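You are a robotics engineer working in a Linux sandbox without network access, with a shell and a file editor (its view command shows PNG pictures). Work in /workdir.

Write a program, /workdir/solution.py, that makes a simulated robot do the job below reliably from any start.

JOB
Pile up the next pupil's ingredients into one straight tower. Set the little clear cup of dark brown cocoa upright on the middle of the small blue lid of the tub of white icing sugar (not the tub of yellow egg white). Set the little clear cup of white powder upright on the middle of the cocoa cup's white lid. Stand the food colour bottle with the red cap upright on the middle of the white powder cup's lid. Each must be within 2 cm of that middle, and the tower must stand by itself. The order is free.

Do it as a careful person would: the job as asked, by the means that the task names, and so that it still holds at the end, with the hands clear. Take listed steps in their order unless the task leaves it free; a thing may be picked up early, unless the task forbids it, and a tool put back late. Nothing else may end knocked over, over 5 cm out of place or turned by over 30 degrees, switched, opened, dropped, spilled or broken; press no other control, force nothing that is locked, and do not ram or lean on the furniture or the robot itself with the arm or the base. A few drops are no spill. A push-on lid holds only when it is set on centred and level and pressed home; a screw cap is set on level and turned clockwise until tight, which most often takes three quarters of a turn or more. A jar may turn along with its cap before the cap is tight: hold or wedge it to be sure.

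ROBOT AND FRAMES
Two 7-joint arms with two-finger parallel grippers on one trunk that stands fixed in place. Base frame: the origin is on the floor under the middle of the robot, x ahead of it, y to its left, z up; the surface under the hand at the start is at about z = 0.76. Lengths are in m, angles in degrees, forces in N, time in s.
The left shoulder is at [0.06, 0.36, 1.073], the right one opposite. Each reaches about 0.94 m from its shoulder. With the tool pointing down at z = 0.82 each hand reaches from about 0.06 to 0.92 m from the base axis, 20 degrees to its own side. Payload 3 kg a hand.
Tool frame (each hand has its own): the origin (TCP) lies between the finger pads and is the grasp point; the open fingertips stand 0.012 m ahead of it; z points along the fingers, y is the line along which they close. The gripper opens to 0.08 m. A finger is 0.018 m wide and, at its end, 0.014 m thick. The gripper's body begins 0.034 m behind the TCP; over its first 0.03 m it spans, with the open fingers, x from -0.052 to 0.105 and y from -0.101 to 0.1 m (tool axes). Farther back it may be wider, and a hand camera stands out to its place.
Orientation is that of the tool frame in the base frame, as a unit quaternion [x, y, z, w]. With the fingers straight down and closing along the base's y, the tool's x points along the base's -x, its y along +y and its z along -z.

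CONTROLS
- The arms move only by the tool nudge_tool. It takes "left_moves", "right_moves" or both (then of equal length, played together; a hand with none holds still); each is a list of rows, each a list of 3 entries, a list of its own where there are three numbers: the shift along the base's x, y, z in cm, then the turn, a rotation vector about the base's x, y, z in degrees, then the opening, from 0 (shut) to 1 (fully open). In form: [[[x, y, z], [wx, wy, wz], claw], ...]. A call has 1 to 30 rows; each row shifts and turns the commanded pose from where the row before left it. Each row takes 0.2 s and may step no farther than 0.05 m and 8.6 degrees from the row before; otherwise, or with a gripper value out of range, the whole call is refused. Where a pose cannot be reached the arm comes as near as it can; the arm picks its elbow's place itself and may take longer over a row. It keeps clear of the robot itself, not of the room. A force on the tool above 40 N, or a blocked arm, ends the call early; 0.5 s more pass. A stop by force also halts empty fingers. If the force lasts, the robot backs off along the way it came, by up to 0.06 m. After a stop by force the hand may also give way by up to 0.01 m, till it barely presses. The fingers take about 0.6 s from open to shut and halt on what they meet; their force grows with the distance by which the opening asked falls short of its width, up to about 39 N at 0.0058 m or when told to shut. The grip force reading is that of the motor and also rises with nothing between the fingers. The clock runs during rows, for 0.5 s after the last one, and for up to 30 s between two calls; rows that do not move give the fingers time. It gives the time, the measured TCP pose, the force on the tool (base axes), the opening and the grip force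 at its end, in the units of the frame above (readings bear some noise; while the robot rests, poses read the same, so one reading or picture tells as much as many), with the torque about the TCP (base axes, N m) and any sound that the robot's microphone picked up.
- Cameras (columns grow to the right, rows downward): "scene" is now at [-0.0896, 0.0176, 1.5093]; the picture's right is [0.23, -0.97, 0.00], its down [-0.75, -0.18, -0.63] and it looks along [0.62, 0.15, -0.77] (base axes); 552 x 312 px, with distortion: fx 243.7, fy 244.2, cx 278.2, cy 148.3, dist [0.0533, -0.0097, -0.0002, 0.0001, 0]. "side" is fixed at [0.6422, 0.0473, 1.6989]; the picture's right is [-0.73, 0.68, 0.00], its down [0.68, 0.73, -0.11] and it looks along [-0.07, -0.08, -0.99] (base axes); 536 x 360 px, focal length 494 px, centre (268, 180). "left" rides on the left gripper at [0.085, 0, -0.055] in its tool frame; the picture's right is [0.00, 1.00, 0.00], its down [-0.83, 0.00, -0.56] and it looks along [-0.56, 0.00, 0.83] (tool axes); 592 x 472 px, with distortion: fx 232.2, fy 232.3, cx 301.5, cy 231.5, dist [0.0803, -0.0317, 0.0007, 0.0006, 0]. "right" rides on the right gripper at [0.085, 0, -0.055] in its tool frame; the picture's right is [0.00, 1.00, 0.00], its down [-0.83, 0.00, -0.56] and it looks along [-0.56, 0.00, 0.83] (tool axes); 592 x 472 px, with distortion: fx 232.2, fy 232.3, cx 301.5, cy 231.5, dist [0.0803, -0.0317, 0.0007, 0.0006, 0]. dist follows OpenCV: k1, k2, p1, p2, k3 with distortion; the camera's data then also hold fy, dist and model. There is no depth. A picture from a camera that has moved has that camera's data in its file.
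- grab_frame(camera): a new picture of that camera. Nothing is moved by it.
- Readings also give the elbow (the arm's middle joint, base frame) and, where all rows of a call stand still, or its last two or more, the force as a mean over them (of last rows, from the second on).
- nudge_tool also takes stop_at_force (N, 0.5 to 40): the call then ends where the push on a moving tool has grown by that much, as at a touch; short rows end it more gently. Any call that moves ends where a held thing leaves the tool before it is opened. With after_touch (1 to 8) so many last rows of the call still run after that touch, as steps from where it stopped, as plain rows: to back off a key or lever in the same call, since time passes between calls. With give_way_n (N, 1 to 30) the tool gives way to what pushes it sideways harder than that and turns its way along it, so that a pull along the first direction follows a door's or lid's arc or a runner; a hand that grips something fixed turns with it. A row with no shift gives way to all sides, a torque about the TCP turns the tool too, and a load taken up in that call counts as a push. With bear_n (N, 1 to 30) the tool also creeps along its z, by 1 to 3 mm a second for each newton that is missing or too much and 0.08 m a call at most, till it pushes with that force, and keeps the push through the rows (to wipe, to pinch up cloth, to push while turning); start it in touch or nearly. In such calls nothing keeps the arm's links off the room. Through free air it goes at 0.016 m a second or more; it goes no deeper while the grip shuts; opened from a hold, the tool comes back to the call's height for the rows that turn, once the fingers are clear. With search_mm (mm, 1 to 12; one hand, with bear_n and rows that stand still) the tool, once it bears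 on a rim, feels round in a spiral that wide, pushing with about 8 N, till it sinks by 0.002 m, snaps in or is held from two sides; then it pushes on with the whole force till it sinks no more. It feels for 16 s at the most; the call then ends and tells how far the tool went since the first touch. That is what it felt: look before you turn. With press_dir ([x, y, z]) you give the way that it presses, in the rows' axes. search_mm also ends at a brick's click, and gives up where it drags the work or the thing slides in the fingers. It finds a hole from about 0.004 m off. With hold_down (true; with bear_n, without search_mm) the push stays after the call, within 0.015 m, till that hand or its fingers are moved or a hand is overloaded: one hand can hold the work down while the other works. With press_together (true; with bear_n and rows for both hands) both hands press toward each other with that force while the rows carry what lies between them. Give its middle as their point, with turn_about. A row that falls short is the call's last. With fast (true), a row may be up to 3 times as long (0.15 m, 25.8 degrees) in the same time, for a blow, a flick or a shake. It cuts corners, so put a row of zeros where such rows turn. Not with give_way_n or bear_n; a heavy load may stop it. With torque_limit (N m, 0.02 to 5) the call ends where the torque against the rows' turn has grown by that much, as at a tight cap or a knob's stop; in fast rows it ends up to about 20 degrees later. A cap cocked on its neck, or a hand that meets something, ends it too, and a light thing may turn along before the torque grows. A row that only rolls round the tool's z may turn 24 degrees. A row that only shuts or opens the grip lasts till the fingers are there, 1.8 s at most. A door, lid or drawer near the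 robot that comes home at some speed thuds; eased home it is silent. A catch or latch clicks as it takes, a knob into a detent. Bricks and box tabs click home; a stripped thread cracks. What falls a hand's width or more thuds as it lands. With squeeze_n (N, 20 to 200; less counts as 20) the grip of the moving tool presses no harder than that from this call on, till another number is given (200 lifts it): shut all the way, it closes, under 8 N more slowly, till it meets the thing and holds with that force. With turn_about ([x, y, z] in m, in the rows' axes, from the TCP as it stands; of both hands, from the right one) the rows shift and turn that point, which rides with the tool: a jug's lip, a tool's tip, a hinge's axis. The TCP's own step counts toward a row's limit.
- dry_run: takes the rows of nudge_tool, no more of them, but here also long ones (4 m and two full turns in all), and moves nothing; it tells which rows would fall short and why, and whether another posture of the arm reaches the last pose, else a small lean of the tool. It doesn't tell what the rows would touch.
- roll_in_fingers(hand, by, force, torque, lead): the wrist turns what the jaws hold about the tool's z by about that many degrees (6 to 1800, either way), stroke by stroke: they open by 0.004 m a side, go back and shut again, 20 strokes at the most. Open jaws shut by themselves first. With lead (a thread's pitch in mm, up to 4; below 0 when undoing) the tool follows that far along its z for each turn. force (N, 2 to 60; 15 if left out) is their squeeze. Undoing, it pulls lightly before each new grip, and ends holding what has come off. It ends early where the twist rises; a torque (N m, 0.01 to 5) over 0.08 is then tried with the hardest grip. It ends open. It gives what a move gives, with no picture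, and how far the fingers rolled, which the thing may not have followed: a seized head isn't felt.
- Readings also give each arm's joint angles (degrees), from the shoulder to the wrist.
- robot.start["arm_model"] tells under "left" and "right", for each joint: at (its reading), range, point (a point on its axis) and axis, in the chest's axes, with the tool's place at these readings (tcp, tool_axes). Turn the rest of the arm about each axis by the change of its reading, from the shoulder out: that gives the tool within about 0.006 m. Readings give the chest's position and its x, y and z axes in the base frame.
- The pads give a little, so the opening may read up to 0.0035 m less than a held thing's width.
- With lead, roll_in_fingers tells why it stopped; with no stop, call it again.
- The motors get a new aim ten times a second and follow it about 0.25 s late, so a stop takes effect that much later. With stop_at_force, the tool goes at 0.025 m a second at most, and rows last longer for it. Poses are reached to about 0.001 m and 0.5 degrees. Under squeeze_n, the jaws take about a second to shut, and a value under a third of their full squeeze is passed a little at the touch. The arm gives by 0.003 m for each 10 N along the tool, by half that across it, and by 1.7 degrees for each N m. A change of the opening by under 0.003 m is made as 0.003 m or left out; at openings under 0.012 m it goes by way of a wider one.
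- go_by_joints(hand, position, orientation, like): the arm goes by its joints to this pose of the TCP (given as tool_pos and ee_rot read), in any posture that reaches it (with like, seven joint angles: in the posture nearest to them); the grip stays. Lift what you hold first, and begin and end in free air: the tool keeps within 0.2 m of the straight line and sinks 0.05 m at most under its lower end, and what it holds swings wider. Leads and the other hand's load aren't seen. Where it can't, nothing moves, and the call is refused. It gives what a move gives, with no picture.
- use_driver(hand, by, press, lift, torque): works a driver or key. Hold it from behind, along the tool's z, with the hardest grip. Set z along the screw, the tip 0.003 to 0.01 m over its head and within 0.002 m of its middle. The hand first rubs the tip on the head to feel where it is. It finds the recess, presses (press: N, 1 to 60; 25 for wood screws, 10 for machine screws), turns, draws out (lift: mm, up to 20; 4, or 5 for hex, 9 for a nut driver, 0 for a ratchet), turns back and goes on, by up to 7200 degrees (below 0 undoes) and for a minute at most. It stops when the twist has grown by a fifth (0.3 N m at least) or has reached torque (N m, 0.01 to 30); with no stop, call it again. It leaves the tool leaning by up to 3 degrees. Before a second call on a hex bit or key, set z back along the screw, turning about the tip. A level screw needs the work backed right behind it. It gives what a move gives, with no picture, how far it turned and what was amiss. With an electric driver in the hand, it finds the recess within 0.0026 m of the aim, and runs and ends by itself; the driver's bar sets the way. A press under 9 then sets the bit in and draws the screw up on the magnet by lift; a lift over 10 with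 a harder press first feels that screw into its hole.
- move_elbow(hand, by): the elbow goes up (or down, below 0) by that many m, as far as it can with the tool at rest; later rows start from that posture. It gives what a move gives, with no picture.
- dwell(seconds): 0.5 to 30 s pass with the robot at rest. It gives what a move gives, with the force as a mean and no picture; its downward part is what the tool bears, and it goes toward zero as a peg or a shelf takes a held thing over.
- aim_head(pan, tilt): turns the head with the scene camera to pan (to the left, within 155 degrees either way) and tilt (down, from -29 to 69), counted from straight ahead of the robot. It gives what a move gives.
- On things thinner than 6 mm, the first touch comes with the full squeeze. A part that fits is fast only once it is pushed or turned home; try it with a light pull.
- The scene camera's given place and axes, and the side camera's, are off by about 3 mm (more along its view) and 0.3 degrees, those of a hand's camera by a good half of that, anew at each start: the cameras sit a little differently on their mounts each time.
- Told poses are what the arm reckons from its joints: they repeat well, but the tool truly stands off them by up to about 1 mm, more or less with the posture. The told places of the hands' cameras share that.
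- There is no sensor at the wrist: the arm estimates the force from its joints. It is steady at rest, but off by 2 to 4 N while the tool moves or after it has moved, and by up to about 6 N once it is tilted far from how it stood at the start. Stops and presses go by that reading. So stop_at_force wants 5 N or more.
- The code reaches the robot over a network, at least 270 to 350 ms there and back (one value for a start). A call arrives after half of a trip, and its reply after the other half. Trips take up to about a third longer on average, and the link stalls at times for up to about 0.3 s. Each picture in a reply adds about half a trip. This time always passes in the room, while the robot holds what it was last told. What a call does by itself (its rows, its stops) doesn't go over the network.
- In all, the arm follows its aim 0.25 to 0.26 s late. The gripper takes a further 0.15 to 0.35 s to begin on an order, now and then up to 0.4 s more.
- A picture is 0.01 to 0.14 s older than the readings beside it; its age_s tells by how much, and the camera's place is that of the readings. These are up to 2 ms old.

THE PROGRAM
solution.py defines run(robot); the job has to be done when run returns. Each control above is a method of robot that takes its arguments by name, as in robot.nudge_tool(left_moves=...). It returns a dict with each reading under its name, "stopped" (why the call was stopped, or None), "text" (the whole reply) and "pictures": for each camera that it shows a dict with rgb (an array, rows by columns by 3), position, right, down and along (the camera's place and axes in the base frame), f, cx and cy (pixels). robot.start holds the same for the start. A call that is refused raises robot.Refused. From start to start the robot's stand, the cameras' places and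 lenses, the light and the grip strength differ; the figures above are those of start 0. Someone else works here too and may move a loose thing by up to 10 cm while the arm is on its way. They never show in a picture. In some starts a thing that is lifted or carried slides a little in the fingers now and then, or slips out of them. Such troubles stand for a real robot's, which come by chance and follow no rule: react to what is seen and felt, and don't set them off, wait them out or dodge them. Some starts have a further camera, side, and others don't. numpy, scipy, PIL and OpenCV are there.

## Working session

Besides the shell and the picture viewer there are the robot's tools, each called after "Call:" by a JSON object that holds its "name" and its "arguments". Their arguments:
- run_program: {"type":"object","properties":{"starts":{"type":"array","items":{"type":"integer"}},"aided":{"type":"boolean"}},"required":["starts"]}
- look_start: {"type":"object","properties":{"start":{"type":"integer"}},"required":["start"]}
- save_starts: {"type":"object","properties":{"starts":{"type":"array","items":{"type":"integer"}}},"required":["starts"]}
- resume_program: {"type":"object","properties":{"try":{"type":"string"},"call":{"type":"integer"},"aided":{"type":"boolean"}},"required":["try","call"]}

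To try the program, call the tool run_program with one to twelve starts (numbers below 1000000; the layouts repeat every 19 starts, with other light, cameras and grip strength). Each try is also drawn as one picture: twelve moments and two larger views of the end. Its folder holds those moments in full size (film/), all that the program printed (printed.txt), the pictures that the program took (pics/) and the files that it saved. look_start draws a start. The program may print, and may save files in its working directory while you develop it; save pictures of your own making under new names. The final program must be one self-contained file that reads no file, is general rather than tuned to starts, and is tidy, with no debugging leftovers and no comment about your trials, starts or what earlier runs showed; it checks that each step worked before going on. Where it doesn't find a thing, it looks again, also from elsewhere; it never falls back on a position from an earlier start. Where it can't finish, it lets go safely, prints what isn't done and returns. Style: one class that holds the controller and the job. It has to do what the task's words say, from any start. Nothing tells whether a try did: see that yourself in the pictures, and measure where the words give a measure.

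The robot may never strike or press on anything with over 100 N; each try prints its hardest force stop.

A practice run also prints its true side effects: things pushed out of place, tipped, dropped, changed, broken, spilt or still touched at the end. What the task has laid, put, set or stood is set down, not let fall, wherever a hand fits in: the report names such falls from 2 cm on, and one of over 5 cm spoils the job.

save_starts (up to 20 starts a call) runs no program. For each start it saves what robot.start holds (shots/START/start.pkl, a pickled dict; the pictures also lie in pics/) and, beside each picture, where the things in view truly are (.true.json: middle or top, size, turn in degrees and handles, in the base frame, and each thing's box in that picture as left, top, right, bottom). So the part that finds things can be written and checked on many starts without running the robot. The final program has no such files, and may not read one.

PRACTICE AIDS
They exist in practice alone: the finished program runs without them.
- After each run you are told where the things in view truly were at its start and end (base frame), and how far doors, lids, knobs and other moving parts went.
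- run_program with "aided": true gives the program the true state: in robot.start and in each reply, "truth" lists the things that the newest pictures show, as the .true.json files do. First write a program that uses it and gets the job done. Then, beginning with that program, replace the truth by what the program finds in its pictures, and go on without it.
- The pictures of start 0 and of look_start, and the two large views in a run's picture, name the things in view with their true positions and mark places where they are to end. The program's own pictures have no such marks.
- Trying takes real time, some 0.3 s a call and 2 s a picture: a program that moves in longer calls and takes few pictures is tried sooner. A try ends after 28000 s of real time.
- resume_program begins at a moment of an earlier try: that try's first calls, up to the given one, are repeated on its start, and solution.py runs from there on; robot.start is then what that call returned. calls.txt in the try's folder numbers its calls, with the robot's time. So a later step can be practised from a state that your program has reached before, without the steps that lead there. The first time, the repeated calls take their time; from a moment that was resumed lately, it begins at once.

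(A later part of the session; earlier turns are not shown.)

Call:
{"name": "run_program", "arguments": {"starts": [300,301,302,303,304,305,306,307,308,309]}}

```text
start 300: the program ran to its end; ended at 163 s after 97 calls; force stops 0; side effects: none; picture: runs/027_start300/film.png
truly, at the start (base frame, m): cocoa portion cup middle [0.75, 0.1, 0.774], turned -90.0 degrees; small blue lid middle [0.57, 0.05, 0.818], turned -90.0 degrees; cream of tartar portion cup middle [0.77, -0.05, 0.774], turned -90.0 degrees; white lid middle [0.75, 0.1, 0.789], turned -90.0 degrees; red food colour bottle middle [0.6, -0.12, 0.801], turned -90.0 degrees; white lid middle [0.77, -0.05, 0.789], turned -90.0 degrees; clamshell lid middle [0.684, 0.425, 1.026], turned to 180.0 degrees (shut 0.0, open 180.0); paper gift bag middle [0.69, 0.431, 0.894]; piping template sheet middle [0.707, 0.434, 0.897], its own corners [[0.672, 0.517, 0.76], [0.739, 0.35, 0.76], [0.731, 0.347, 1.036], [0.663, 0.514, 1.036]], 15% lying open; lid middle [0.6, -0.12, 0.838], turned -90.0 degrees; dial middle [0.67, -0.27, 0.808], turned to 0.0 degrees (shut 0.0, open 355.0); kitchen timer middle [0.67, -0.27, 0.777], turned -100.0 degrees; clamshell lid middle [0.894, 0.387, 1.063], turned to 180.0 degrees (shut 0.0, open 180.0); lid middle [0.79, -0.305, 0.838], turned -82.0 degrees; paper gift bag middle [0.901, 0.391, 0.937]; piping template sheet middle [0.918, 0.393, 0.938], its own corners [[0.896, 0.48, 0.801], [0.939, 0.305, 0.801], [0.93, 0.303, 1.076], [0.886, 0.478, 1.076]], 15% lying open
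truly, at the end (base frame, m): cocoa portion cup middle [0.57, 0.05, 0.833], turned -115.0 degrees; small blue lid middle [0.57, 0.05, 0.818], turned -90.0 degrees; cream of tartar portion cup middle [0.572, 0.051, 0.864], turned -75.0 degrees; white lid middle [0.57, 0.05, 0.847], turned -115.0 degrees; red food colour bottle middle [0.571, 0.051, 0.921], turned -93.0 degrees; white lid middle [0.572, 0.051, 0.878], turned -75.0 degrees; clamshell lid middle [0.684, 0.425, 1.026], turned to 180.0 degrees (shut 0.0, open 180.0); paper gift bag middle [0.69, 0.431, 0.894]; piping template sheet middle [0.707, 0.434, 0.897], its own corners [[0.672, 0.517, 0.76], [0.739, 0.35, 0.76], [0.731, 0.347, 1.036], [0.663, 0.514, 1.036]], 15% lying open; sponge middle [0.62, -0.49, 0.776]; lid middle [0.571, 0.051, 0.958], turned -93.0 degrees; dial middle [0.67, -0.27, 0.808], turned to 0.0 degrees (shut 0.0, open 355.0); kitchen timer middle [0.67, -0.27, 0.777], turned -100.0 degrees; kitchen scale tare button middle [0.684, -0.485, 0.779], slid to -0.0 (shut 0.0, open 0.002)
truly, parts that move: clamshell lid turns from 0 (shut) to 180 (open) degrees: 180 at the start, 180 to 180 on the way, 180 at the end; dial turns from 0 (shut) to 355 (open) degrees: 0 at the start, 0 to 0 on the way, 0 at the end; clamshell lid turns from 0 (shut) to 180 (open) degrees: 180 at the start, 180 to 180 on the way, 180 at the end; clamshell lid turns from 0 (shut) to 180 (open) degrees: 180 at the start, 180 to 180 on the way, 180 at the end; kitchen scale tare button slides from 0 (shut) to 2 (open) mm: -0 at the start, -0 to -0 on the way, -0 at the end; white mixer whisk turns from 0 (shut) to 360 (open) degrees: 0 at the start, 0 to 0 on the way, 0 at the end; white mixer planetary hub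 turns from 0 (shut) to 360 (open) degrees: -0 at the start, -0 to -0 on the way, -0 at the end
The tower stands.

start 301: the program ran to its end; ended at 163 s after 97 calls; force stops 0; side effects: none; picture: runs/027_start301/film.png
truly, at the start (base frame, m): cocoa portion cup middle [0.75, 0.1, 0.774], turned -90.0 degrees; small blue lid middle [0.57, 0.05, 0.818], turned -90.0 degrees; cream of tartar portion cup middle [0.77, -0.05, 0.774], turned -90.0 degrees; white lid middle [0.75, 0.1, 0.789], turned -90.0 degrees; red food colour bottle middle [0.6, -0.12, 0.801], turned -90.0 degrees; white lid middle [0.77, -0.05, 0.789], turned -90.0 degrees; lid middle [0.6, -0.12, 0.838], turned -90.0 degrees; icing sugar tub middle [0.57, 0.05, 0.788], turned -90.0 degrees; clamshell lid middle [0.684, 0.425, 1.026], turned to 180.0 degrees (shut 0.0, open 180.0); dial middle [0.67, -0.27, 0.808], turned to 0.0 degrees (shut 0.0, open 355.0); paper gift bag middle [0.69, 0.431, 0.894]; kitchen timer middle [0.67, -0.27, 0.777], turned -100.0 degrees; piping template sheet middle [0.707, 0.434, 0.897], its own corners [[0.672, 0.517, 0.76], [0.739, 0.35, 0.76], [0.731, 0.347, 1.036], [0.663, 0.514, 1.036]], 15% lying open; lid middle [0.79, -0.305, 0.838], turned -82.0 degrees; green food colour bottle middle [0.79, -0.305, 0.801], turned -82.0 degrees; lid middle [0.85, -0.25, 0.838], turned -74.0 degrees
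truly, at the end (base frame, m): cocoa portion cup middle [0.571, 0.05, 0.833], turned -56.0 degrees; small blue lid middle [0.57, 0.05, 0.818], turned -90.0 degrees; cream of tartar portion cup middle [0.573, 0.048, 0.864], turned -75.0 degrees; white lid middle [0.571, 0.05, 0.847], turned -56.0 degrees; red food colour bottle middle [0.573, 0.045, 0.921], turned -94.0 degrees; white lid middle [0.573, 0.048, 0.878], turned -75.0 degrees; clamshell lid middle [0.684, 0.425, 1.026], turned to 180.0 degrees (shut 0.0, open 180.0); paper gift bag middle [0.69, 0.431, 0.894]; piping template sheet middle [0.707, 0.434, 0.897], its own corners [[0.672, 0.517, 0.76], [0.739, 0.35, 0.76], [0.731, 0.347, 1.036], [0.663, 0.514, 1.036]], 15% lying open; sponge middle [0.62, -0.49, 0.776]; lid middle [0.573, 0.045, 0.958], turned -94.0 degrees; dial middle [0.67, -0.27, 0.808], turned to 0.0 degrees (shut 0.0, open 355.0); kitchen timer middle [0.67, -0.27, 0.777], turned -100.0 degrees; kitchen scale tare button middle [0.684, -0.485, 0.779], slid to -0.0 (shut 0.0, open 0.002)
truly, parts that move: clamshell lid turns from 0 (shut) to 180 (open) degrees: 180 at the start, 180 to 180 on the way, 180 at the end; dial turns from 0 (shut) to 355 (open) degrees: 0 at the start, 0 to 0 on the way, 0 at the end; kitchen scale tare button slides from 0 (shut) to 2 (open) mm: -0 at the start, -0 to -0 on the way, -0 at the end; white mixer whisk turns from 0 (shut) to 360 (open) degrees: 0 at the start, 0 to 0 on the way, 0 at the end; white mixer planetary hub turns from 0 (shut) to 360 (open) degrees: -0 at the start, -0 to -0 on the way, -0 at the end
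The tower stands.

start 302: the program ran to its end; ended at 163 s after 97 calls; force stops 0; side effects: none; picture: runs/027_start302/film.png
truly, at the start (base frame, m): cocoa portion cup middle [0.75, 0.1, 0.774], turned -90.0 degrees; small blue lid middle [0.57, 0.05, 0.818], turned -90.0 degrees; cream of tartar portion cup middle [0.77, -0.05, 0.774], turned -90.0 degrees; white lid middle [0.75, 0.1, 0.789], turned -90.0 degrees; red food colour bottle middle [0.6, -0.12, 0.801], turned -90.0 degrees; white lid middle [0.77, -0.05, 0.789], turned -90.0 degrees; clamshell lid middle [0.684, 0.425, 1.026], turned to 180.0 degrees (shut 0.0, open 180.0); lid middle [0.6, -0.12, 0.838], turned -90.0 degrees; dial middle [0.67, -0.27, 0.808], turned to 0.0 degrees (shut 0.0, open 355.0); lid middle [0.79, -0.305, 0.838], turned -82.0 degrees; paper gift bag middle [0.69, 0.431, 0.894]; piping template sheet middle [0.707, 0.434, 0.897], its own corners [[0.672, 0.517, 0.76], [0.739, 0.35, 0.76], [0.731, 0.347, 1.036], [0.663, 0.514, 1.036]], 15% lying open; kitchen timer middle [0.67, -0.27, 0.777], turned -100.0 degrees; lid middle [0.85, -0.25, 0.838], turned -74.0 degrees; clamshell lid middle [0.894, 0.387, 1.063], turned to 180.0 degrees (shut 0.0, open 180.0); lid middle [0.85, -0.305, 0.838], turned -66.0 degrees
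truly, at the end (base frame, m): cocoa portion cup middle [0.571, 0.051, 0.833], turned -100.0 degrees; small blue lid middle [0.57, 0.05, 0.818], turned -90.0 degrees; cream of tartar portion cup middle [0.572, 0.049, 0.864], turned -61.0 degrees; white lid middle [0.571, 0.051, 0.847], turned -100.0 degrees; red food colour bottle middle [0.572, 0.048, 0.921], turned -96.0 degrees; white lid middle [0.572, 0.049, 0.878], turned -61.0 degrees; clamshell lid middle [0.684, 0.425, 1.026], turned to 180.0 degrees (shut 0.0, open 180.0); paper gift bag middle [0.69, 0.431, 0.894]; piping template sheet middle [0.707, 0.434, 0.897], its own corners [[0.672, 0.517, 0.76], [0.739, 0.35, 0.76], [0.731, 0.347, 1.036], [0.663, 0.514, 1.036]], 15% lying open; sponge middle [0.62, -0.49, 0.776]; lid middle [0.572, 0.048, 0.958], turned -96.0 degrees; dial middle [0.67, -0.27, 0.808], turned to 0.0 degrees (shut 0.0, open 355.0); kitchen timer middle [0.67, -0.27, 0.777], turned -100.0 degrees; kitchen scale tare button middle [0.684, -0.485, 0.779], slid to -0.0 (shut 0.0, open 0.002)
truly, parts that move: clamshell lid turns from 0 (shut) to 180 (open) degrees: 180 at the start, 180 to 180 on the way, 180 at the end; dial turns from 0 (shut) to 355 (open) degrees: 0 at the start, 0 to 0 on the way, 0 at the end; clamshell lid turns from 0 (shut) to 180 (open) degrees: 180 at the start, 180 to 180 on the way, 180 at the end; clamshell lid turns from 0 (shut) to 180 (open) degrees: 180 at the start, 180 to 180 on the way, 180 at the end; kitchen scale tare button slides from 0 (shut) to 2 (open) mm: -0 at the start, -0 to -0 on the way, -0 at the end; white mixer whisk turns from 0 (shut) to 360 (open) degrees: 0 at the start, 0 to 0 on the way, 0 at the end; white mixer planetary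 hub turns from 0 (shut) to 360 (open) degrees: -0 at the start, -0 to -0 on the way, -0 at the end
The tower stands.

start 303: the program ran to its end; ended at 169 s after 97 calls; force stops 0; side effects: none; picture: runs/027_start303/film.png
truly, at the start (base frame, m): cocoa portion cup middle [0.75, 0.1, 0.774], turned -90.0 degrees; small blue lid middle [0.57, 0.05, 0.818], turned -90.0 degrees; cream of tartar portion cup middle [0.77, -0.05, 0.774], turned -90.0 degrees; white lid middle [0.75, 0.1, 0.789], turned -90.0 degrees; red food colour bottle middle [0.6, -0.12, 0.801], turned -90.0 degrees; white lid middle [0.77, -0.05, 0.789], turned -90.0 degrees; clamshell lid middle [0.684, 0.425, 1.026], turned to 180.0 degrees (shut 0.0, open 180.0); paper gift bag middle [0.69, 0.431, 0.894]; piping template sheet middle [0.707, 0.434, 0.897], its own corners [[0.672, 0.517, 0.76], [0.739, 0.35, 0.76], [0.731, 0.347, 1.036], [0.663, 0.514, 1.036]], 15% lying open; icing sugar tub middle [0.57, 0.05, 0.788], turned -90.0 degrees; dial middle [0.67, -0.27, 0.808], turned to 0.0 degrees (shut 0.0, open 355.0); clear clamshell box middle [0.686, 0.426, 0.846], turned 112.0 degrees; lid middle [0.6, -0.12, 0.838], turned -90.0 degrees; lid middle [0.79, -0.305, 0.838], turned -82.0 degrees; kitchen timer middle [0.67, -0.27, 0.777], turned -100.0 degrees; green food colour bottle middle [0.79, -0.305, 0.801], turned -82.0 degrees
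truly, at the end (base frame, m): cocoa portion cup middle [0.571, 0.052, 0.833], turned -56.0 degrees; small blue lid middle [0.57, 0.05, 0.818], turned -90.0 degrees; cream of tartar portion cup middle [0.572, 0.051, 0.864], turned -74.0 degrees; white lid middle [0.571, 0.052, 0.847], turned -56.0 degrees; red food colour bottle middle [0.572, 0.048, 0.921], turned -95.0 degrees; white lid middle [0.572, 0.051, 0.878], turned -74.0 degrees; clamshell lid middle [0.684, 0.425, 1.026], turned to 180.0 degrees (shut 0.0, open 180.0); paper gift bag middle [0.69, 0.431, 0.894]; piping template sheet middle [0.707, 0.434, 0.897], its own corners [[0.672, 0.517, 0.76], [0.739, 0.35, 0.76], [0.731, 0.347, 1.036], [0.663, 0.514, 1.036]], 15% lying open; clear clamshell box middle [0.686, 0.426, 0.846], turned 112.0 degrees; sponge middle [0.62, -0.49, 0.776]; lid middle [0.572, 0.048, 0.958], turned -95.0 degrees; dial middle [0.67, -0.27, 0.808], turned to 0.0 degrees (shut 0.0, open 355.0); kitchen timer middle [0.67, -0.27, 0.777], turned -100.0 degrees; kitchen scale tare button middle [0.684, -0.485, 0.779], slid to -0.0 (shut 0.0, open 0.002)
truly, parts that move: clamshell lid turns from 0 (shut) to 180 (open) degrees: 180 at the start, 180 to 180 on the way, 180 at the end; dial turns from 0 (shut) to 355 (open) degrees: 0 at the start, 0 to 0 on the way, 0 at the end; kitchen scale tare button slides from 0 (shut) to 2 (open) mm: -0 at the start, -0 to -0 on the way, -0 at the end; white mixer whisk turns from 0 (shut) to 360 (open) degrees: 0 at the start, 0 to 0 on the way, 0 at the end; white mixer planetary hub turns from 0 (shut) to 360 (open) degrees: -0 at the start, -0 to -0 on the way, -0 at the end
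The tower stands.

start 304: the program ran to its end; ended at 163 s after 97 calls; force stops 0; side effects: none; picture: runs/027_start304/film.png
truly, at the start (base frame, m): cocoa portion cup middle [0.75, 0.05, 0.774], turned -90.0 degrees; small blue lid middle [0.57, 0.0, 0.818], turned -90.0 degrees; cream of tartar portion cup middle [0.77, -0.1, 0.774], turned -90.0 degrees; white lid middle [0.75, 0.05, 0.789], turned -90.0 degrees; red food colour bottle middle [0.6, -0.17, 0.801], turned -90.0 degrees; white lid middle [0.77, -0.1, 0.789], turned -90.0 degrees; clamshell lid middle [0.683, 0.375, 1.026], turned to 180.0 degrees (shut 0.0, open 180.0); paper gift bag middle [0.69, 0.381, 0.894]; piping template sheet middle [0.707, 0.384, 0.897], its own corners [[0.672, 0.467, 0.76], [0.739, 0.3, 0.76], [0.731, 0.297, 1.036], [0.663, 0.464, 1.036]], 15% lying open; lid middle [0.6, -0.17, 0.838], turned -90.0 degrees; paper gift bag middle [0.901, 0.341, 0.937]; dial middle [0.67, -0.32, 0.808], turned to 0.0 degrees (shut 0.0, open 355.0); kitchen timer middle [0.67, -0.32, 0.777], turned -100.0 degrees; lid middle [0.79, -0.355, 0.838], turned -82.0 degrees; lid middle [0.85, -0.3, 0.838], turned -74.0 degrees; green food colour bottle middle [0.79, -0.355, 0.801], turned -82.0 degrees
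truly, at the end (base frame, m): cocoa portion cup middle [0.568, 0.003, 0.833], turned -70.0 degrees; small blue lid middle [0.57, 0.0, 0.818], turned -90.0 degrees; cream of tartar portion cup middle [0.571, 0.001, 0.864], turned -74.0 degrees; white lid middle [0.568, 0.003, 0.847], turned -70.0 degrees; red food colour bottle middle [0.571, -0.001, 0.921], turned -102.0 degrees; white lid middle [0.571, 0.001, 0.878], turned -74.0 degrees; clamshell lid middle [0.683, 0.375, 1.026], turned to 180.0 degrees (shut 0.0, open 180.0); paper gift bag middle [0.69, 0.381, 0.894]; piping template sheet middle [0.707, 0.384, 0.897], its own corners [[0.672, 0.467, 0.76], [0.739, 0.3, 0.76], [0.731, 0.297, 1.036], [0.663, 0.464, 1.036]], 15% lying open; dial middle [0.67, -0.32, 0.808], turned to 0.0 degrees (shut 0.0, open 355.0); sponge middle [0.62, -0.54, 0.776]; kitchen timer middle [0.67, -0.32, 0.777], turned -100.0 degrees; kitchen scale tare button middle [0.684, -0.535, 0.779], slid to -0.0 (shut 0.0, open 0.002); lid middle [0.571, -0.001, 0.958], turned -102.0 degrees
truly, parts that move: clamshell lid turns from 0 (shut) to 180 (open) degrees: 180 at the start, 180 to 180 on the way, 180 at the end; dial turns from 0 (shut) to 355 (open) degrees: 0 at the start, 0 to 0 on the way, 0 at the end; kitchen scale tare button slides from 0 (shut) to 2 (open) mm: -0 at the start, -0 to -0 on the way, -0 at the end; white mixer whisk turns from 0 (shut) to 360 (open) degrees: 0 at the start, 0 to 0 on the way, 0 at the end; white mixer planetary hub turns from 0 (shut) to 360 (open) degrees: -0 at the start, -0 to -0 on the way, -0 at the end
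The tower stands.

start 305: the program ran to its end; ended at 170 s after 97 calls; force stops 0; side effects: none; picture: runs/027_start305/film.png
truly, at the start (base frame, m): cocoa portion cup middle [0.7, 0.1, 0.774], turned -90.0 degrees; small blue lid middle [0.52, 0.05, 0.818], turned -90.0 degrees; cream of tartar portion cup middle [0.72, -0.05, 0.774], turned -90.0 degrees; white lid middle [0.7, 0.1, 0.789], turned -90.0 degrees; red food colour bottle middle [0.55, -0.12, 0.801], turned -90.0 degrees; white lid middle [0.72, -0.05, 0.789], turned -90.0 degrees; dial middle [0.62, -0.27, 0.808], turned to 0.0 degrees (shut 0.0, open 355.0); lid middle [0.74, -0.305, 0.838], turned -82.0 degrees; clamshell lid middle [0.634, 0.425, 1.026], turned to 180.0 degrees (shut 0.0, open 180.0); kitchen timer middle [0.62, -0.27, 0.777], turned -100.0 degrees; green food colour bottle middle [0.74, -0.305, 0.801], turned -82.0 degrees; paper gift bag middle [0.64, 0.431, 0.894]; lid middle [0.8, -0.305, 0.838], turned -66.0 degrees; lid middle [0.55, -0.12, 0.838], turned -90.0 degrees; piping template sheet middle [0.657, 0.434, 0.897], its own corners [[0.622, 0.517, 0.76], [0.689, 0.35, 0.76], [0.681, 0.347, 1.036], [0.613, 0.514, 1.036]], 15% lying open; lid middle [0.8, -0.25, 0.838], turned -74.0 degrees
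truly, at the end (base frame, m): cocoa portion cup middle [0.52, 0.048, 0.833], turned -131.0 degrees; small blue lid middle [0.52, 0.05, 0.818], turned -90.0 degrees; cream of tartar portion cup middle [0.52, 0.048, 0.864], turned -44.0 degrees; white lid middle [0.52, 0.048, 0.847], turned -131.0 degrees; red food colour bottle middle [0.519, 0.049, 0.921], turned -73.0 degrees; white lid middle [0.52, 0.048, 0.878], turned -44.0 degrees; clamshell lid middle [0.634, 0.425, 1.026], turned to 180.0 degrees (shut 0.0, open 180.0); paper gift bag middle [0.64, 0.431, 0.894]; piping template sheet middle [0.657, 0.434, 0.897], its own corners [[0.622, 0.517, 0.76], [0.689, 0.35, 0.76], [0.681, 0.347, 1.036], [0.613, 0.514, 1.036]], 15% lying open; clear clamshell box middle [0.636, 0.426, 0.846], turned 112.0 degrees; sponge middle [0.57, -0.49, 0.776]; dial middle [0.62, -0.27, 0.808], turned to 0.0 degrees (shut 0.0, open 355.0); lid middle [0.519, 0.05, 0.958], turned -73.0 degrees; kitchen timer middle [0.62, -0.27, 0.777], turned -100.0 degrees; kitchen scale tare button middle [0.634, -0.485, 0.779], slid to -0.0 (shut 0.0, open 0.002); lid middle [0.74, -0.305, 0.838], turned -82.0 degrees
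truly, parts that move: dial turns from 0 (shut) to 355 (open) degrees: 0 at the start, 0 to 0 on the way, 0 at the end; clamshell lid turns from 0 (shut) to 180 (open) degrees: 180 at the start, 180 to 180 on the way, 180 at the end; kitchen scale tare button slides from 0 (shut) to 2 (open) mm: -0 at the start, -0 to -0 on the way, -0 at the end; white mixer whisk turns from 0 (shut) to 360 (open) degrees: 0 at the start, 0 to 0 on the way, 0 at the end; white mixer planetary hub turns from 0 (shut) to 360 (open) degrees: -0 at the start, -0 to -0 on the way, -0 at the end
The tower stands.

start 306: the program ran to its end; ended at 162 s after 97 calls; force stops 0; side effects: none; picture: runs/027_start306/film.png
truly, at the start (base frame, m): cocoa portion cup middle [0.8, 0.1, 0.774], turned -90.0 degrees; small blue lid middle [0.62, 0.05, 0.818], turned -90.0 degrees; cream of tartar portion cup middle [0.82, -0.05, 0.774], turned -90.0 degrees; white lid middle [0.8, 0.1, 0.789], turned -90.0 degrees; red food colour bottle middle [0.65, -0.12, 0.801], turned -90.0 degrees; white lid middle [0.82, -0.05, 0.789], turned -90.0 degrees; lid middle [0.65, -0.12, 0.838], turned -90.0 degrees; clamshell lid middle [0.734, 0.425, 1.026], turned to 180.0 degrees (shut 0.0, open 180.0); dial middle [0.72, -0.27, 0.808], turned to 0.0 degrees (shut 0.0, open 355.0); icing sugar tub middle [0.62, 0.05, 0.788], turned -90.0 degrees; kitchen timer middle [0.72, -0.27, 0.777], turned -100.0 degrees; paper gift bag middle [0.74, 0.431, 0.894]; piping template sheet middle [0.757, 0.434, 0.897], its own corners [[0.722, 0.517, 0.76], [0.789, 0.35, 0.76], [0.781, 0.347, 1.036], [0.713, 0.514, 1.036]], 15% lying open; lid middle [0.84, -0.305, 0.838], turned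 -82.0 degrees; sponge middle [0.67, -0.49, 0.776]; green food colour bottle middle [0.84, -0.305, 0.801], turned -82.0 degrees
truly, at the end (base frame, m): cocoa portion cup middle [0.621, 0.05, 0.833], turned -100.0 degrees; small blue lid middle [0.62, 0.05, 0.818], turned -90.0 degrees; cream of tartar portion cup middle [0.621, 0.05, 0.864], turned -76.0 degrees; white lid middle [0.621, 0.05, 0.847], turned -100.0 degrees; red food colour bottle middle [0.62, 0.049, 0.921], turned -102.0 degrees; white lid middle [0.621, 0.05, 0.878], turned -76.0 degrees; clamshell lid middle [0.734, 0.425, 1.026], turned to 180.0 degrees (shut 0.0, open 180.0); paper gift bag middle [0.74, 0.431, 0.894]; piping template sheet middle [0.757, 0.434, 0.897], its own corners [[0.722, 0.517, 0.76], [0.789, 0.35, 0.76], [0.781, 0.347, 1.036], [0.713, 0.514, 1.036]], 15% lying open; sponge middle [0.67, -0.49, 0.776]; lid middle [0.62, 0.049, 0.958], turned -102.0 degrees; dial middle [0.72, -0.27, 0.808], turned to 0.0 degrees (shut 0.0, open 355.0)
truly, parts that move: clamshell lid turns from 0 (shut) to 180 (open) degrees: 180 at the start, 180 to 180 on the way, 180 at the end; dial turns from 0 (shut) to 355 (open) degrees: 0 at the start, 0 to 0 on the way, 0 at the end; white mixer whisk turns from 0 (shut) to 360 (open) degrees: 0 at the start, 0 to 0 on the way, 0 at the end; white mixer planetary hub turns from 0 (shut) to 360 (open) degrees: -0 at the start, -0 to -0 on the way, -0 at the end
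The tower stands.

start 307: the program ran to its end; ended at 165 s after 97 calls; force stops 0; side effects: none; picture: runs/027_start307/film.png
truly, at the start (base frame, m): cocoa portion cup middle [0.75, 0.1, 0.774], turned -90.0 degrees; small blue lid middle [0.57, 0.05, 0.818], turned -90.0 degrees; cream of tartar portion cup middle [0.77, -0.05, 0.774], turned -90.0 degrees; white lid middle [0.75, 0.1, 0.789], turned -90.0 degrees; red food colour bottle middle [0.6, -0.12, 0.801], turned -90.0 degrees; white lid middle [0.77, -0.05, 0.789], turned -90.0 degrees; clamshell lid middle [0.684, 0.425, 1.026], turned to 180.0 degrees (shut 0.0, open 180.0); lid middle [0.6, -0.12, 0.838], turned -90.0 degrees; dial middle [0.67, -0.27, 0.808], turned to 0.0 degrees (shut 0.0, open 355.0); paper gift bag middle [0.69, 0.431, 0.894]; piping template sheet middle [0.707, 0.434, 0.897], its own corners [[0.672, 0.517, 0.76], [0.739, 0.35, 0.76], [0.731, 0.347, 1.036], [0.663, 0.514, 1.036]], 15% lying open; kitchen timer middle [0.67, -0.27, 0.777], turned -100.0 degrees; lid middle [0.79, -0.305, 0.838], turned -82.0 degrees; clamshell lid middle [0.894, 0.387, 1.063], turned to 180.0 degrees (shut 0.0, open 180.0); green food colour bottle middle [0.79, -0.305, 0.801], turned -82.0 degrees; paper gift bag middle [0.901, 0.391, 0.937]
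truly, at the end (base frame, m): cocoa portion cup middle [0.57, 0.049, 0.833], turned -115.0 degrees; small blue lid middle [0.57, 0.05, 0.818], turned -90.0 degrees; cream of tartar portion cup middle [0.571, 0.05, 0.864], turned -75.0 degrees; white lid middle [0.57, 0.049, 0.847], turned -115.0 degrees; red food colour bottle middle [0.571, 0.049, 0.921], turned -93.0 degrees; white lid middle [0.571, 0.05, 0.878], turned -75.0 degrees; clamshell lid middle [0.684, 0.425, 1.026], turned to 180.0 degrees (shut 0.0, open 180.0); paper gift bag middle [0.69, 0.431, 0.894]; piping template sheet middle [0.707, 0.434, 0.897], its own corners [[0.672, 0.517, 0.76], [0.739, 0.35, 0.76], [0.731, 0.347, 1.036], [0.663, 0.514, 1.036]], 15% lying open; sponge middle [0.62, -0.49, 0.776]; lid middle [0.571, 0.049, 0.958], turned -93.0 degrees; dial middle [0.67, -0.27, 0.808], turned to 0.0 degrees (shut 0.0, open 355.0); kitchen timer middle [0.67, -0.27, 0.777], turned -100.0 degrees; kitchen scale tare button middle [0.684, -0.485, 0.779], slid to -0.0 (shut 0.0, open 0.002)
truly, parts that move: clamshell lid turns from 0 (shut) to 180 (open) degrees: 180 at the start, 180 to 180 on the way, 180 at the end; dial turns from 0 (shut) to 355 (open) degrees: 0 at the start, 0 to 0 on the way, 0 at the end; clamshell lid turns from 0 (shut) to 180 (open) degrees: 180 at the start, 180 to 180 on the way, 180 at the end; clamshell lid turns from 0 (shut) to 180 (open) degrees: 180 at the start, 180 to 180 on the way, 180 at the end; kitchen scale tare button slides from 0 (shut) to 2 (open) mm: -0 at the start, -0 to -0 on the way, -0 at the end; white mixer whisk turns from 0 (shut) to 360 (open) degrees: 0 at the start, 0 to 0 on the way, 0 at the end; white mixer planetary hub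 turns from 0 (shut) to 360 (open) degrees: -0 at the start, -0 to -0 on the way, -0 at the end
The tower stands.

start 308: the program ran to its end; ended at 161 s after 97 calls; force stops 0; side effects: none; picture: runs/027_start308/film.png
truly, at the start (base frame, m): cocoa portion cup middle [0.75, 0.05, 0.774], turned -90.0 degrees; small blue lid middle [0.57, 0.0, 0.818], turned -90.0 degrees; cream of tartar portion cup middle [0.77, -0.1, 0.774], turned -90.0 degrees; white lid middle [0.75, 0.05, 0.789], turned -90.0 degrees; red food colour bottle middle [0.6, -0.17, 0.801], turned -90.0 degrees; white lid middle [0.77, -0.1, 0.789], turned -90.0 degrees; clamshell lid middle [0.684, 0.375, 1.026], turned to 180.0 degrees (shut 0.0, open 180.0); paper gift bag middle [0.69, 0.381, 0.894]; piping template sheet middle [0.707, 0.384, 0.897], its own corners [[0.672, 0.467, 0.76], [0.739, 0.3, 0.76], [0.731, 0.297, 1.036], [0.663, 0.464, 1.036]], 15% lying open; lid middle [0.6, -0.17, 0.838], turned -90.0 degrees; icing sugar tub middle [0.57, 0.0, 0.788], turned -90.0 degrees; dial middle [0.67, -0.32, 0.808], turned to 0.0 degrees (shut 0.0, open 355.0); kitchen timer middle [0.67, -0.32, 0.777], turned -100.0 degrees; lid middle [0.79, -0.355, 0.838], turned -82.0 degrees; clamshell lid middle [0.894, 0.337, 1.063], turned to 180.0 degrees (shut 0.0, open 180.0); paper gift bag middle [0.901, 0.341, 0.937]
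truly, at the end (base frame, m): cocoa portion cup middle [0.57, 0.0, 0.833], turned -131.0 degrees; small blue lid middle [0.57, 0.0, 0.818], turned -90.0 degrees; cream of tartar portion cup middle [0.571, 0.0, 0.864], turned -75.0 degrees; white lid middle [0.57, 0.0, 0.847], turned -131.0 degrees; red food colour bottle middle [0.572, -0.001, 0.921], turned -97.0 degrees; white lid middle [0.571, 0.0, 0.878], turned -75.0 degrees; clamshell lid middle [0.684, 0.375, 1.026], turned to 180.0 degrees (shut 0.0, open 180.0); paper gift bag middle [0.69, 0.381, 0.894]; piping template sheet middle [0.707, 0.384, 0.897], its own corners [[0.672, 0.467, 0.76], [0.739, 0.3, 0.76], [0.731, 0.297, 1.036], [0.663, 0.464, 1.036]], 15% lying open; dial middle [0.67, -0.32, 0.808], turned to 0.0 degrees (shut 0.0, open 355.0); sponge middle [0.62, -0.54, 0.776]; kitchen timer middle [0.67, -0.32, 0.777], turned -100.0 degrees; kitchen scale tare button middle [0.684, -0.535, 0.779], slid to -0.0 (shut 0.0, open 0.002); lid middle [0.572, -0.001, 0.958], turned -97.0 degrees
truly, parts that move: clamshell lid turns from 0 (shut) to 180 (open) degrees: 180 at the start, 180 to 180 on the way, 180 at the end; dial turns from 0 (shut) to 355 (open) degrees: 0 at the start, 0 to 0 on the way, 0 at the end; clamshell lid turns from 0 (shut) to 180 (open) degrees: 180 at the start, 180 to 180 on the way, 180 at the end; clamshell lid turns from 0 (shut) to 180 (open) degrees: 180 at the start, 180 to 180 on the way, 180 at the end; kitchen scale tare button slides from 0 (shut) to 2 (open) mm: -0 at the start, -0 to -0 on the way, -0 at the end; white mixer whisk turns from 0 (shut) to 360 (open) degrees: 0 at the start, 0 to 0 on the way, 0 at the end; white mixer planetary hub turns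 from 0 (shut) to 360 (open) degrees: -0 at the start, -0 to -0 on the way, -0 at the end
The tower stands.

start 309: the program ran to its end; ended at 170 s after 99 calls; force stops 0; side effects: none; picture: runs/027_start309/film.png
truly, at the start (base frame, m): cocoa portion cup middle [0.7, 0.1, 0.774], turned -90.0 degrees; small blue lid middle [0.52, 0.05, 0.818], turned -90.0 degrees; cream of tartar portion cup middle [0.72, -0.05, 0.774], turned -90.0 degrees; white lid middle [0.7, 0.1, 0.789], turned -90.0 degrees; red food colour bottle middle [0.55, -0.12, 0.801], turned -90.0 degrees; white lid middle [0.72, -0.05, 0.789], turned -90.0 degrees; lid middle [0.55, -0.12, 0.838], turned -90.0 degrees; dial middle [0.62, -0.27, 0.808], turned to 0.0 degrees (shut 0.0, open 355.0); lid middle [0.74, -0.305, 0.838], turned -82.0 degrees; kitchen timer middle [0.62, -0.27, 0.777], turned -100.0 degrees; lid middle [0.8, -0.25, 0.838], turned -74.0 degrees; icing sugar tub middle [0.52, 0.05, 0.788], turned -90.0 degrees; lid middle [0.8, -0.305, 0.838], turned -66.0 degrees; green food colour bottle middle [0.74, -0.305, 0.801], turned -82.0 degrees; blue food colour bottle middle [0.8, -0.25, 0.801], turned -74.0 degrees; clamshell lid middle [0.633, 0.425, 1.026], turned to 180.0 degrees (shut 0.0, open 180.0)
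truly, at the end (base frame, m): cocoa portion cup middle [0.519, 0.05, 0.833], turned -71.0 degrees; small blue lid middle [0.52, 0.05, 0.818], turned -90.0 degrees; cream of tartar portion cup middle [0.52, 0.05, 0.864], turned -59.0 degrees; white lid middle [0.519, 0.05, 0.847], turned -71.0 degrees; red food colour bottle middle [0.52, 0.049, 0.921], turned -91.0 degrees; white lid middle [0.52, 0.05, 0.878], turned -59.0 degrees; clamshell lid middle [0.633, 0.425, 1.026], turned to 180.0 degrees (shut 0.0, open 180.0); paper gift bag middle [0.64, 0.431, 0.894]; piping template sheet middle [0.657, 0.434, 0.897], its own corners [[0.622, 0.517, 0.76], [0.689, 0.35, 0.76], [0.681, 0.347, 1.036], [0.613, 0.514, 1.036]], 15% lying open; sponge middle [0.57, -0.49, 0.776]; dial middle [0.62, -0.27, 0.808], turned to 0.0 degrees (shut 0.0, open 355.0); lid middle [0.52, 0.049, 0.958], turned -91.0 degrees; kitchen timer middle [0.62, -0.27, 0.777], turned -100.0 degrees; kitchen scale tare button middle [0.634, -0.485, 0.779], slid to -0.0 (shut 0.0, open 0.002); lid middle [0.74, -0.305, 0.838], turned -82.0 degrees
truly, parts that move: dial turns from 0 (shut) to 355 (open) degrees: 0 at the start, 0 to 0 on the way, 0 at the end; clamshell lid turns from 0 (shut) to 180 (open) degrees: 180 at the start, 180 to 180 on the way, 180 at the end; clamshell lid turns from 0 (shut) to 180 (open) degrees: 180 at the start, 180 to 180 on the way, 180 at the end; clamshell lid turns from 0 (shut) to 180 (open) degrees: 180 at the start, 180 to 180 on the way, 180 at the end; kitchen scale tare button slides from 0 (shut) to 2 (open) mm: -0 at the start, -0 to -0 on the way, -0 at the end; white mixer whisk turns from 0 (shut) to 360 (open) degrees: 0 at the start, 0 to 0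 on the way, 0 at the end; white mixer planetary hub turns from 0 (shut) to 360 (open) degrees: -0 at the start, -0 to -0 on the way, -0 at the end
The tower stands.
```

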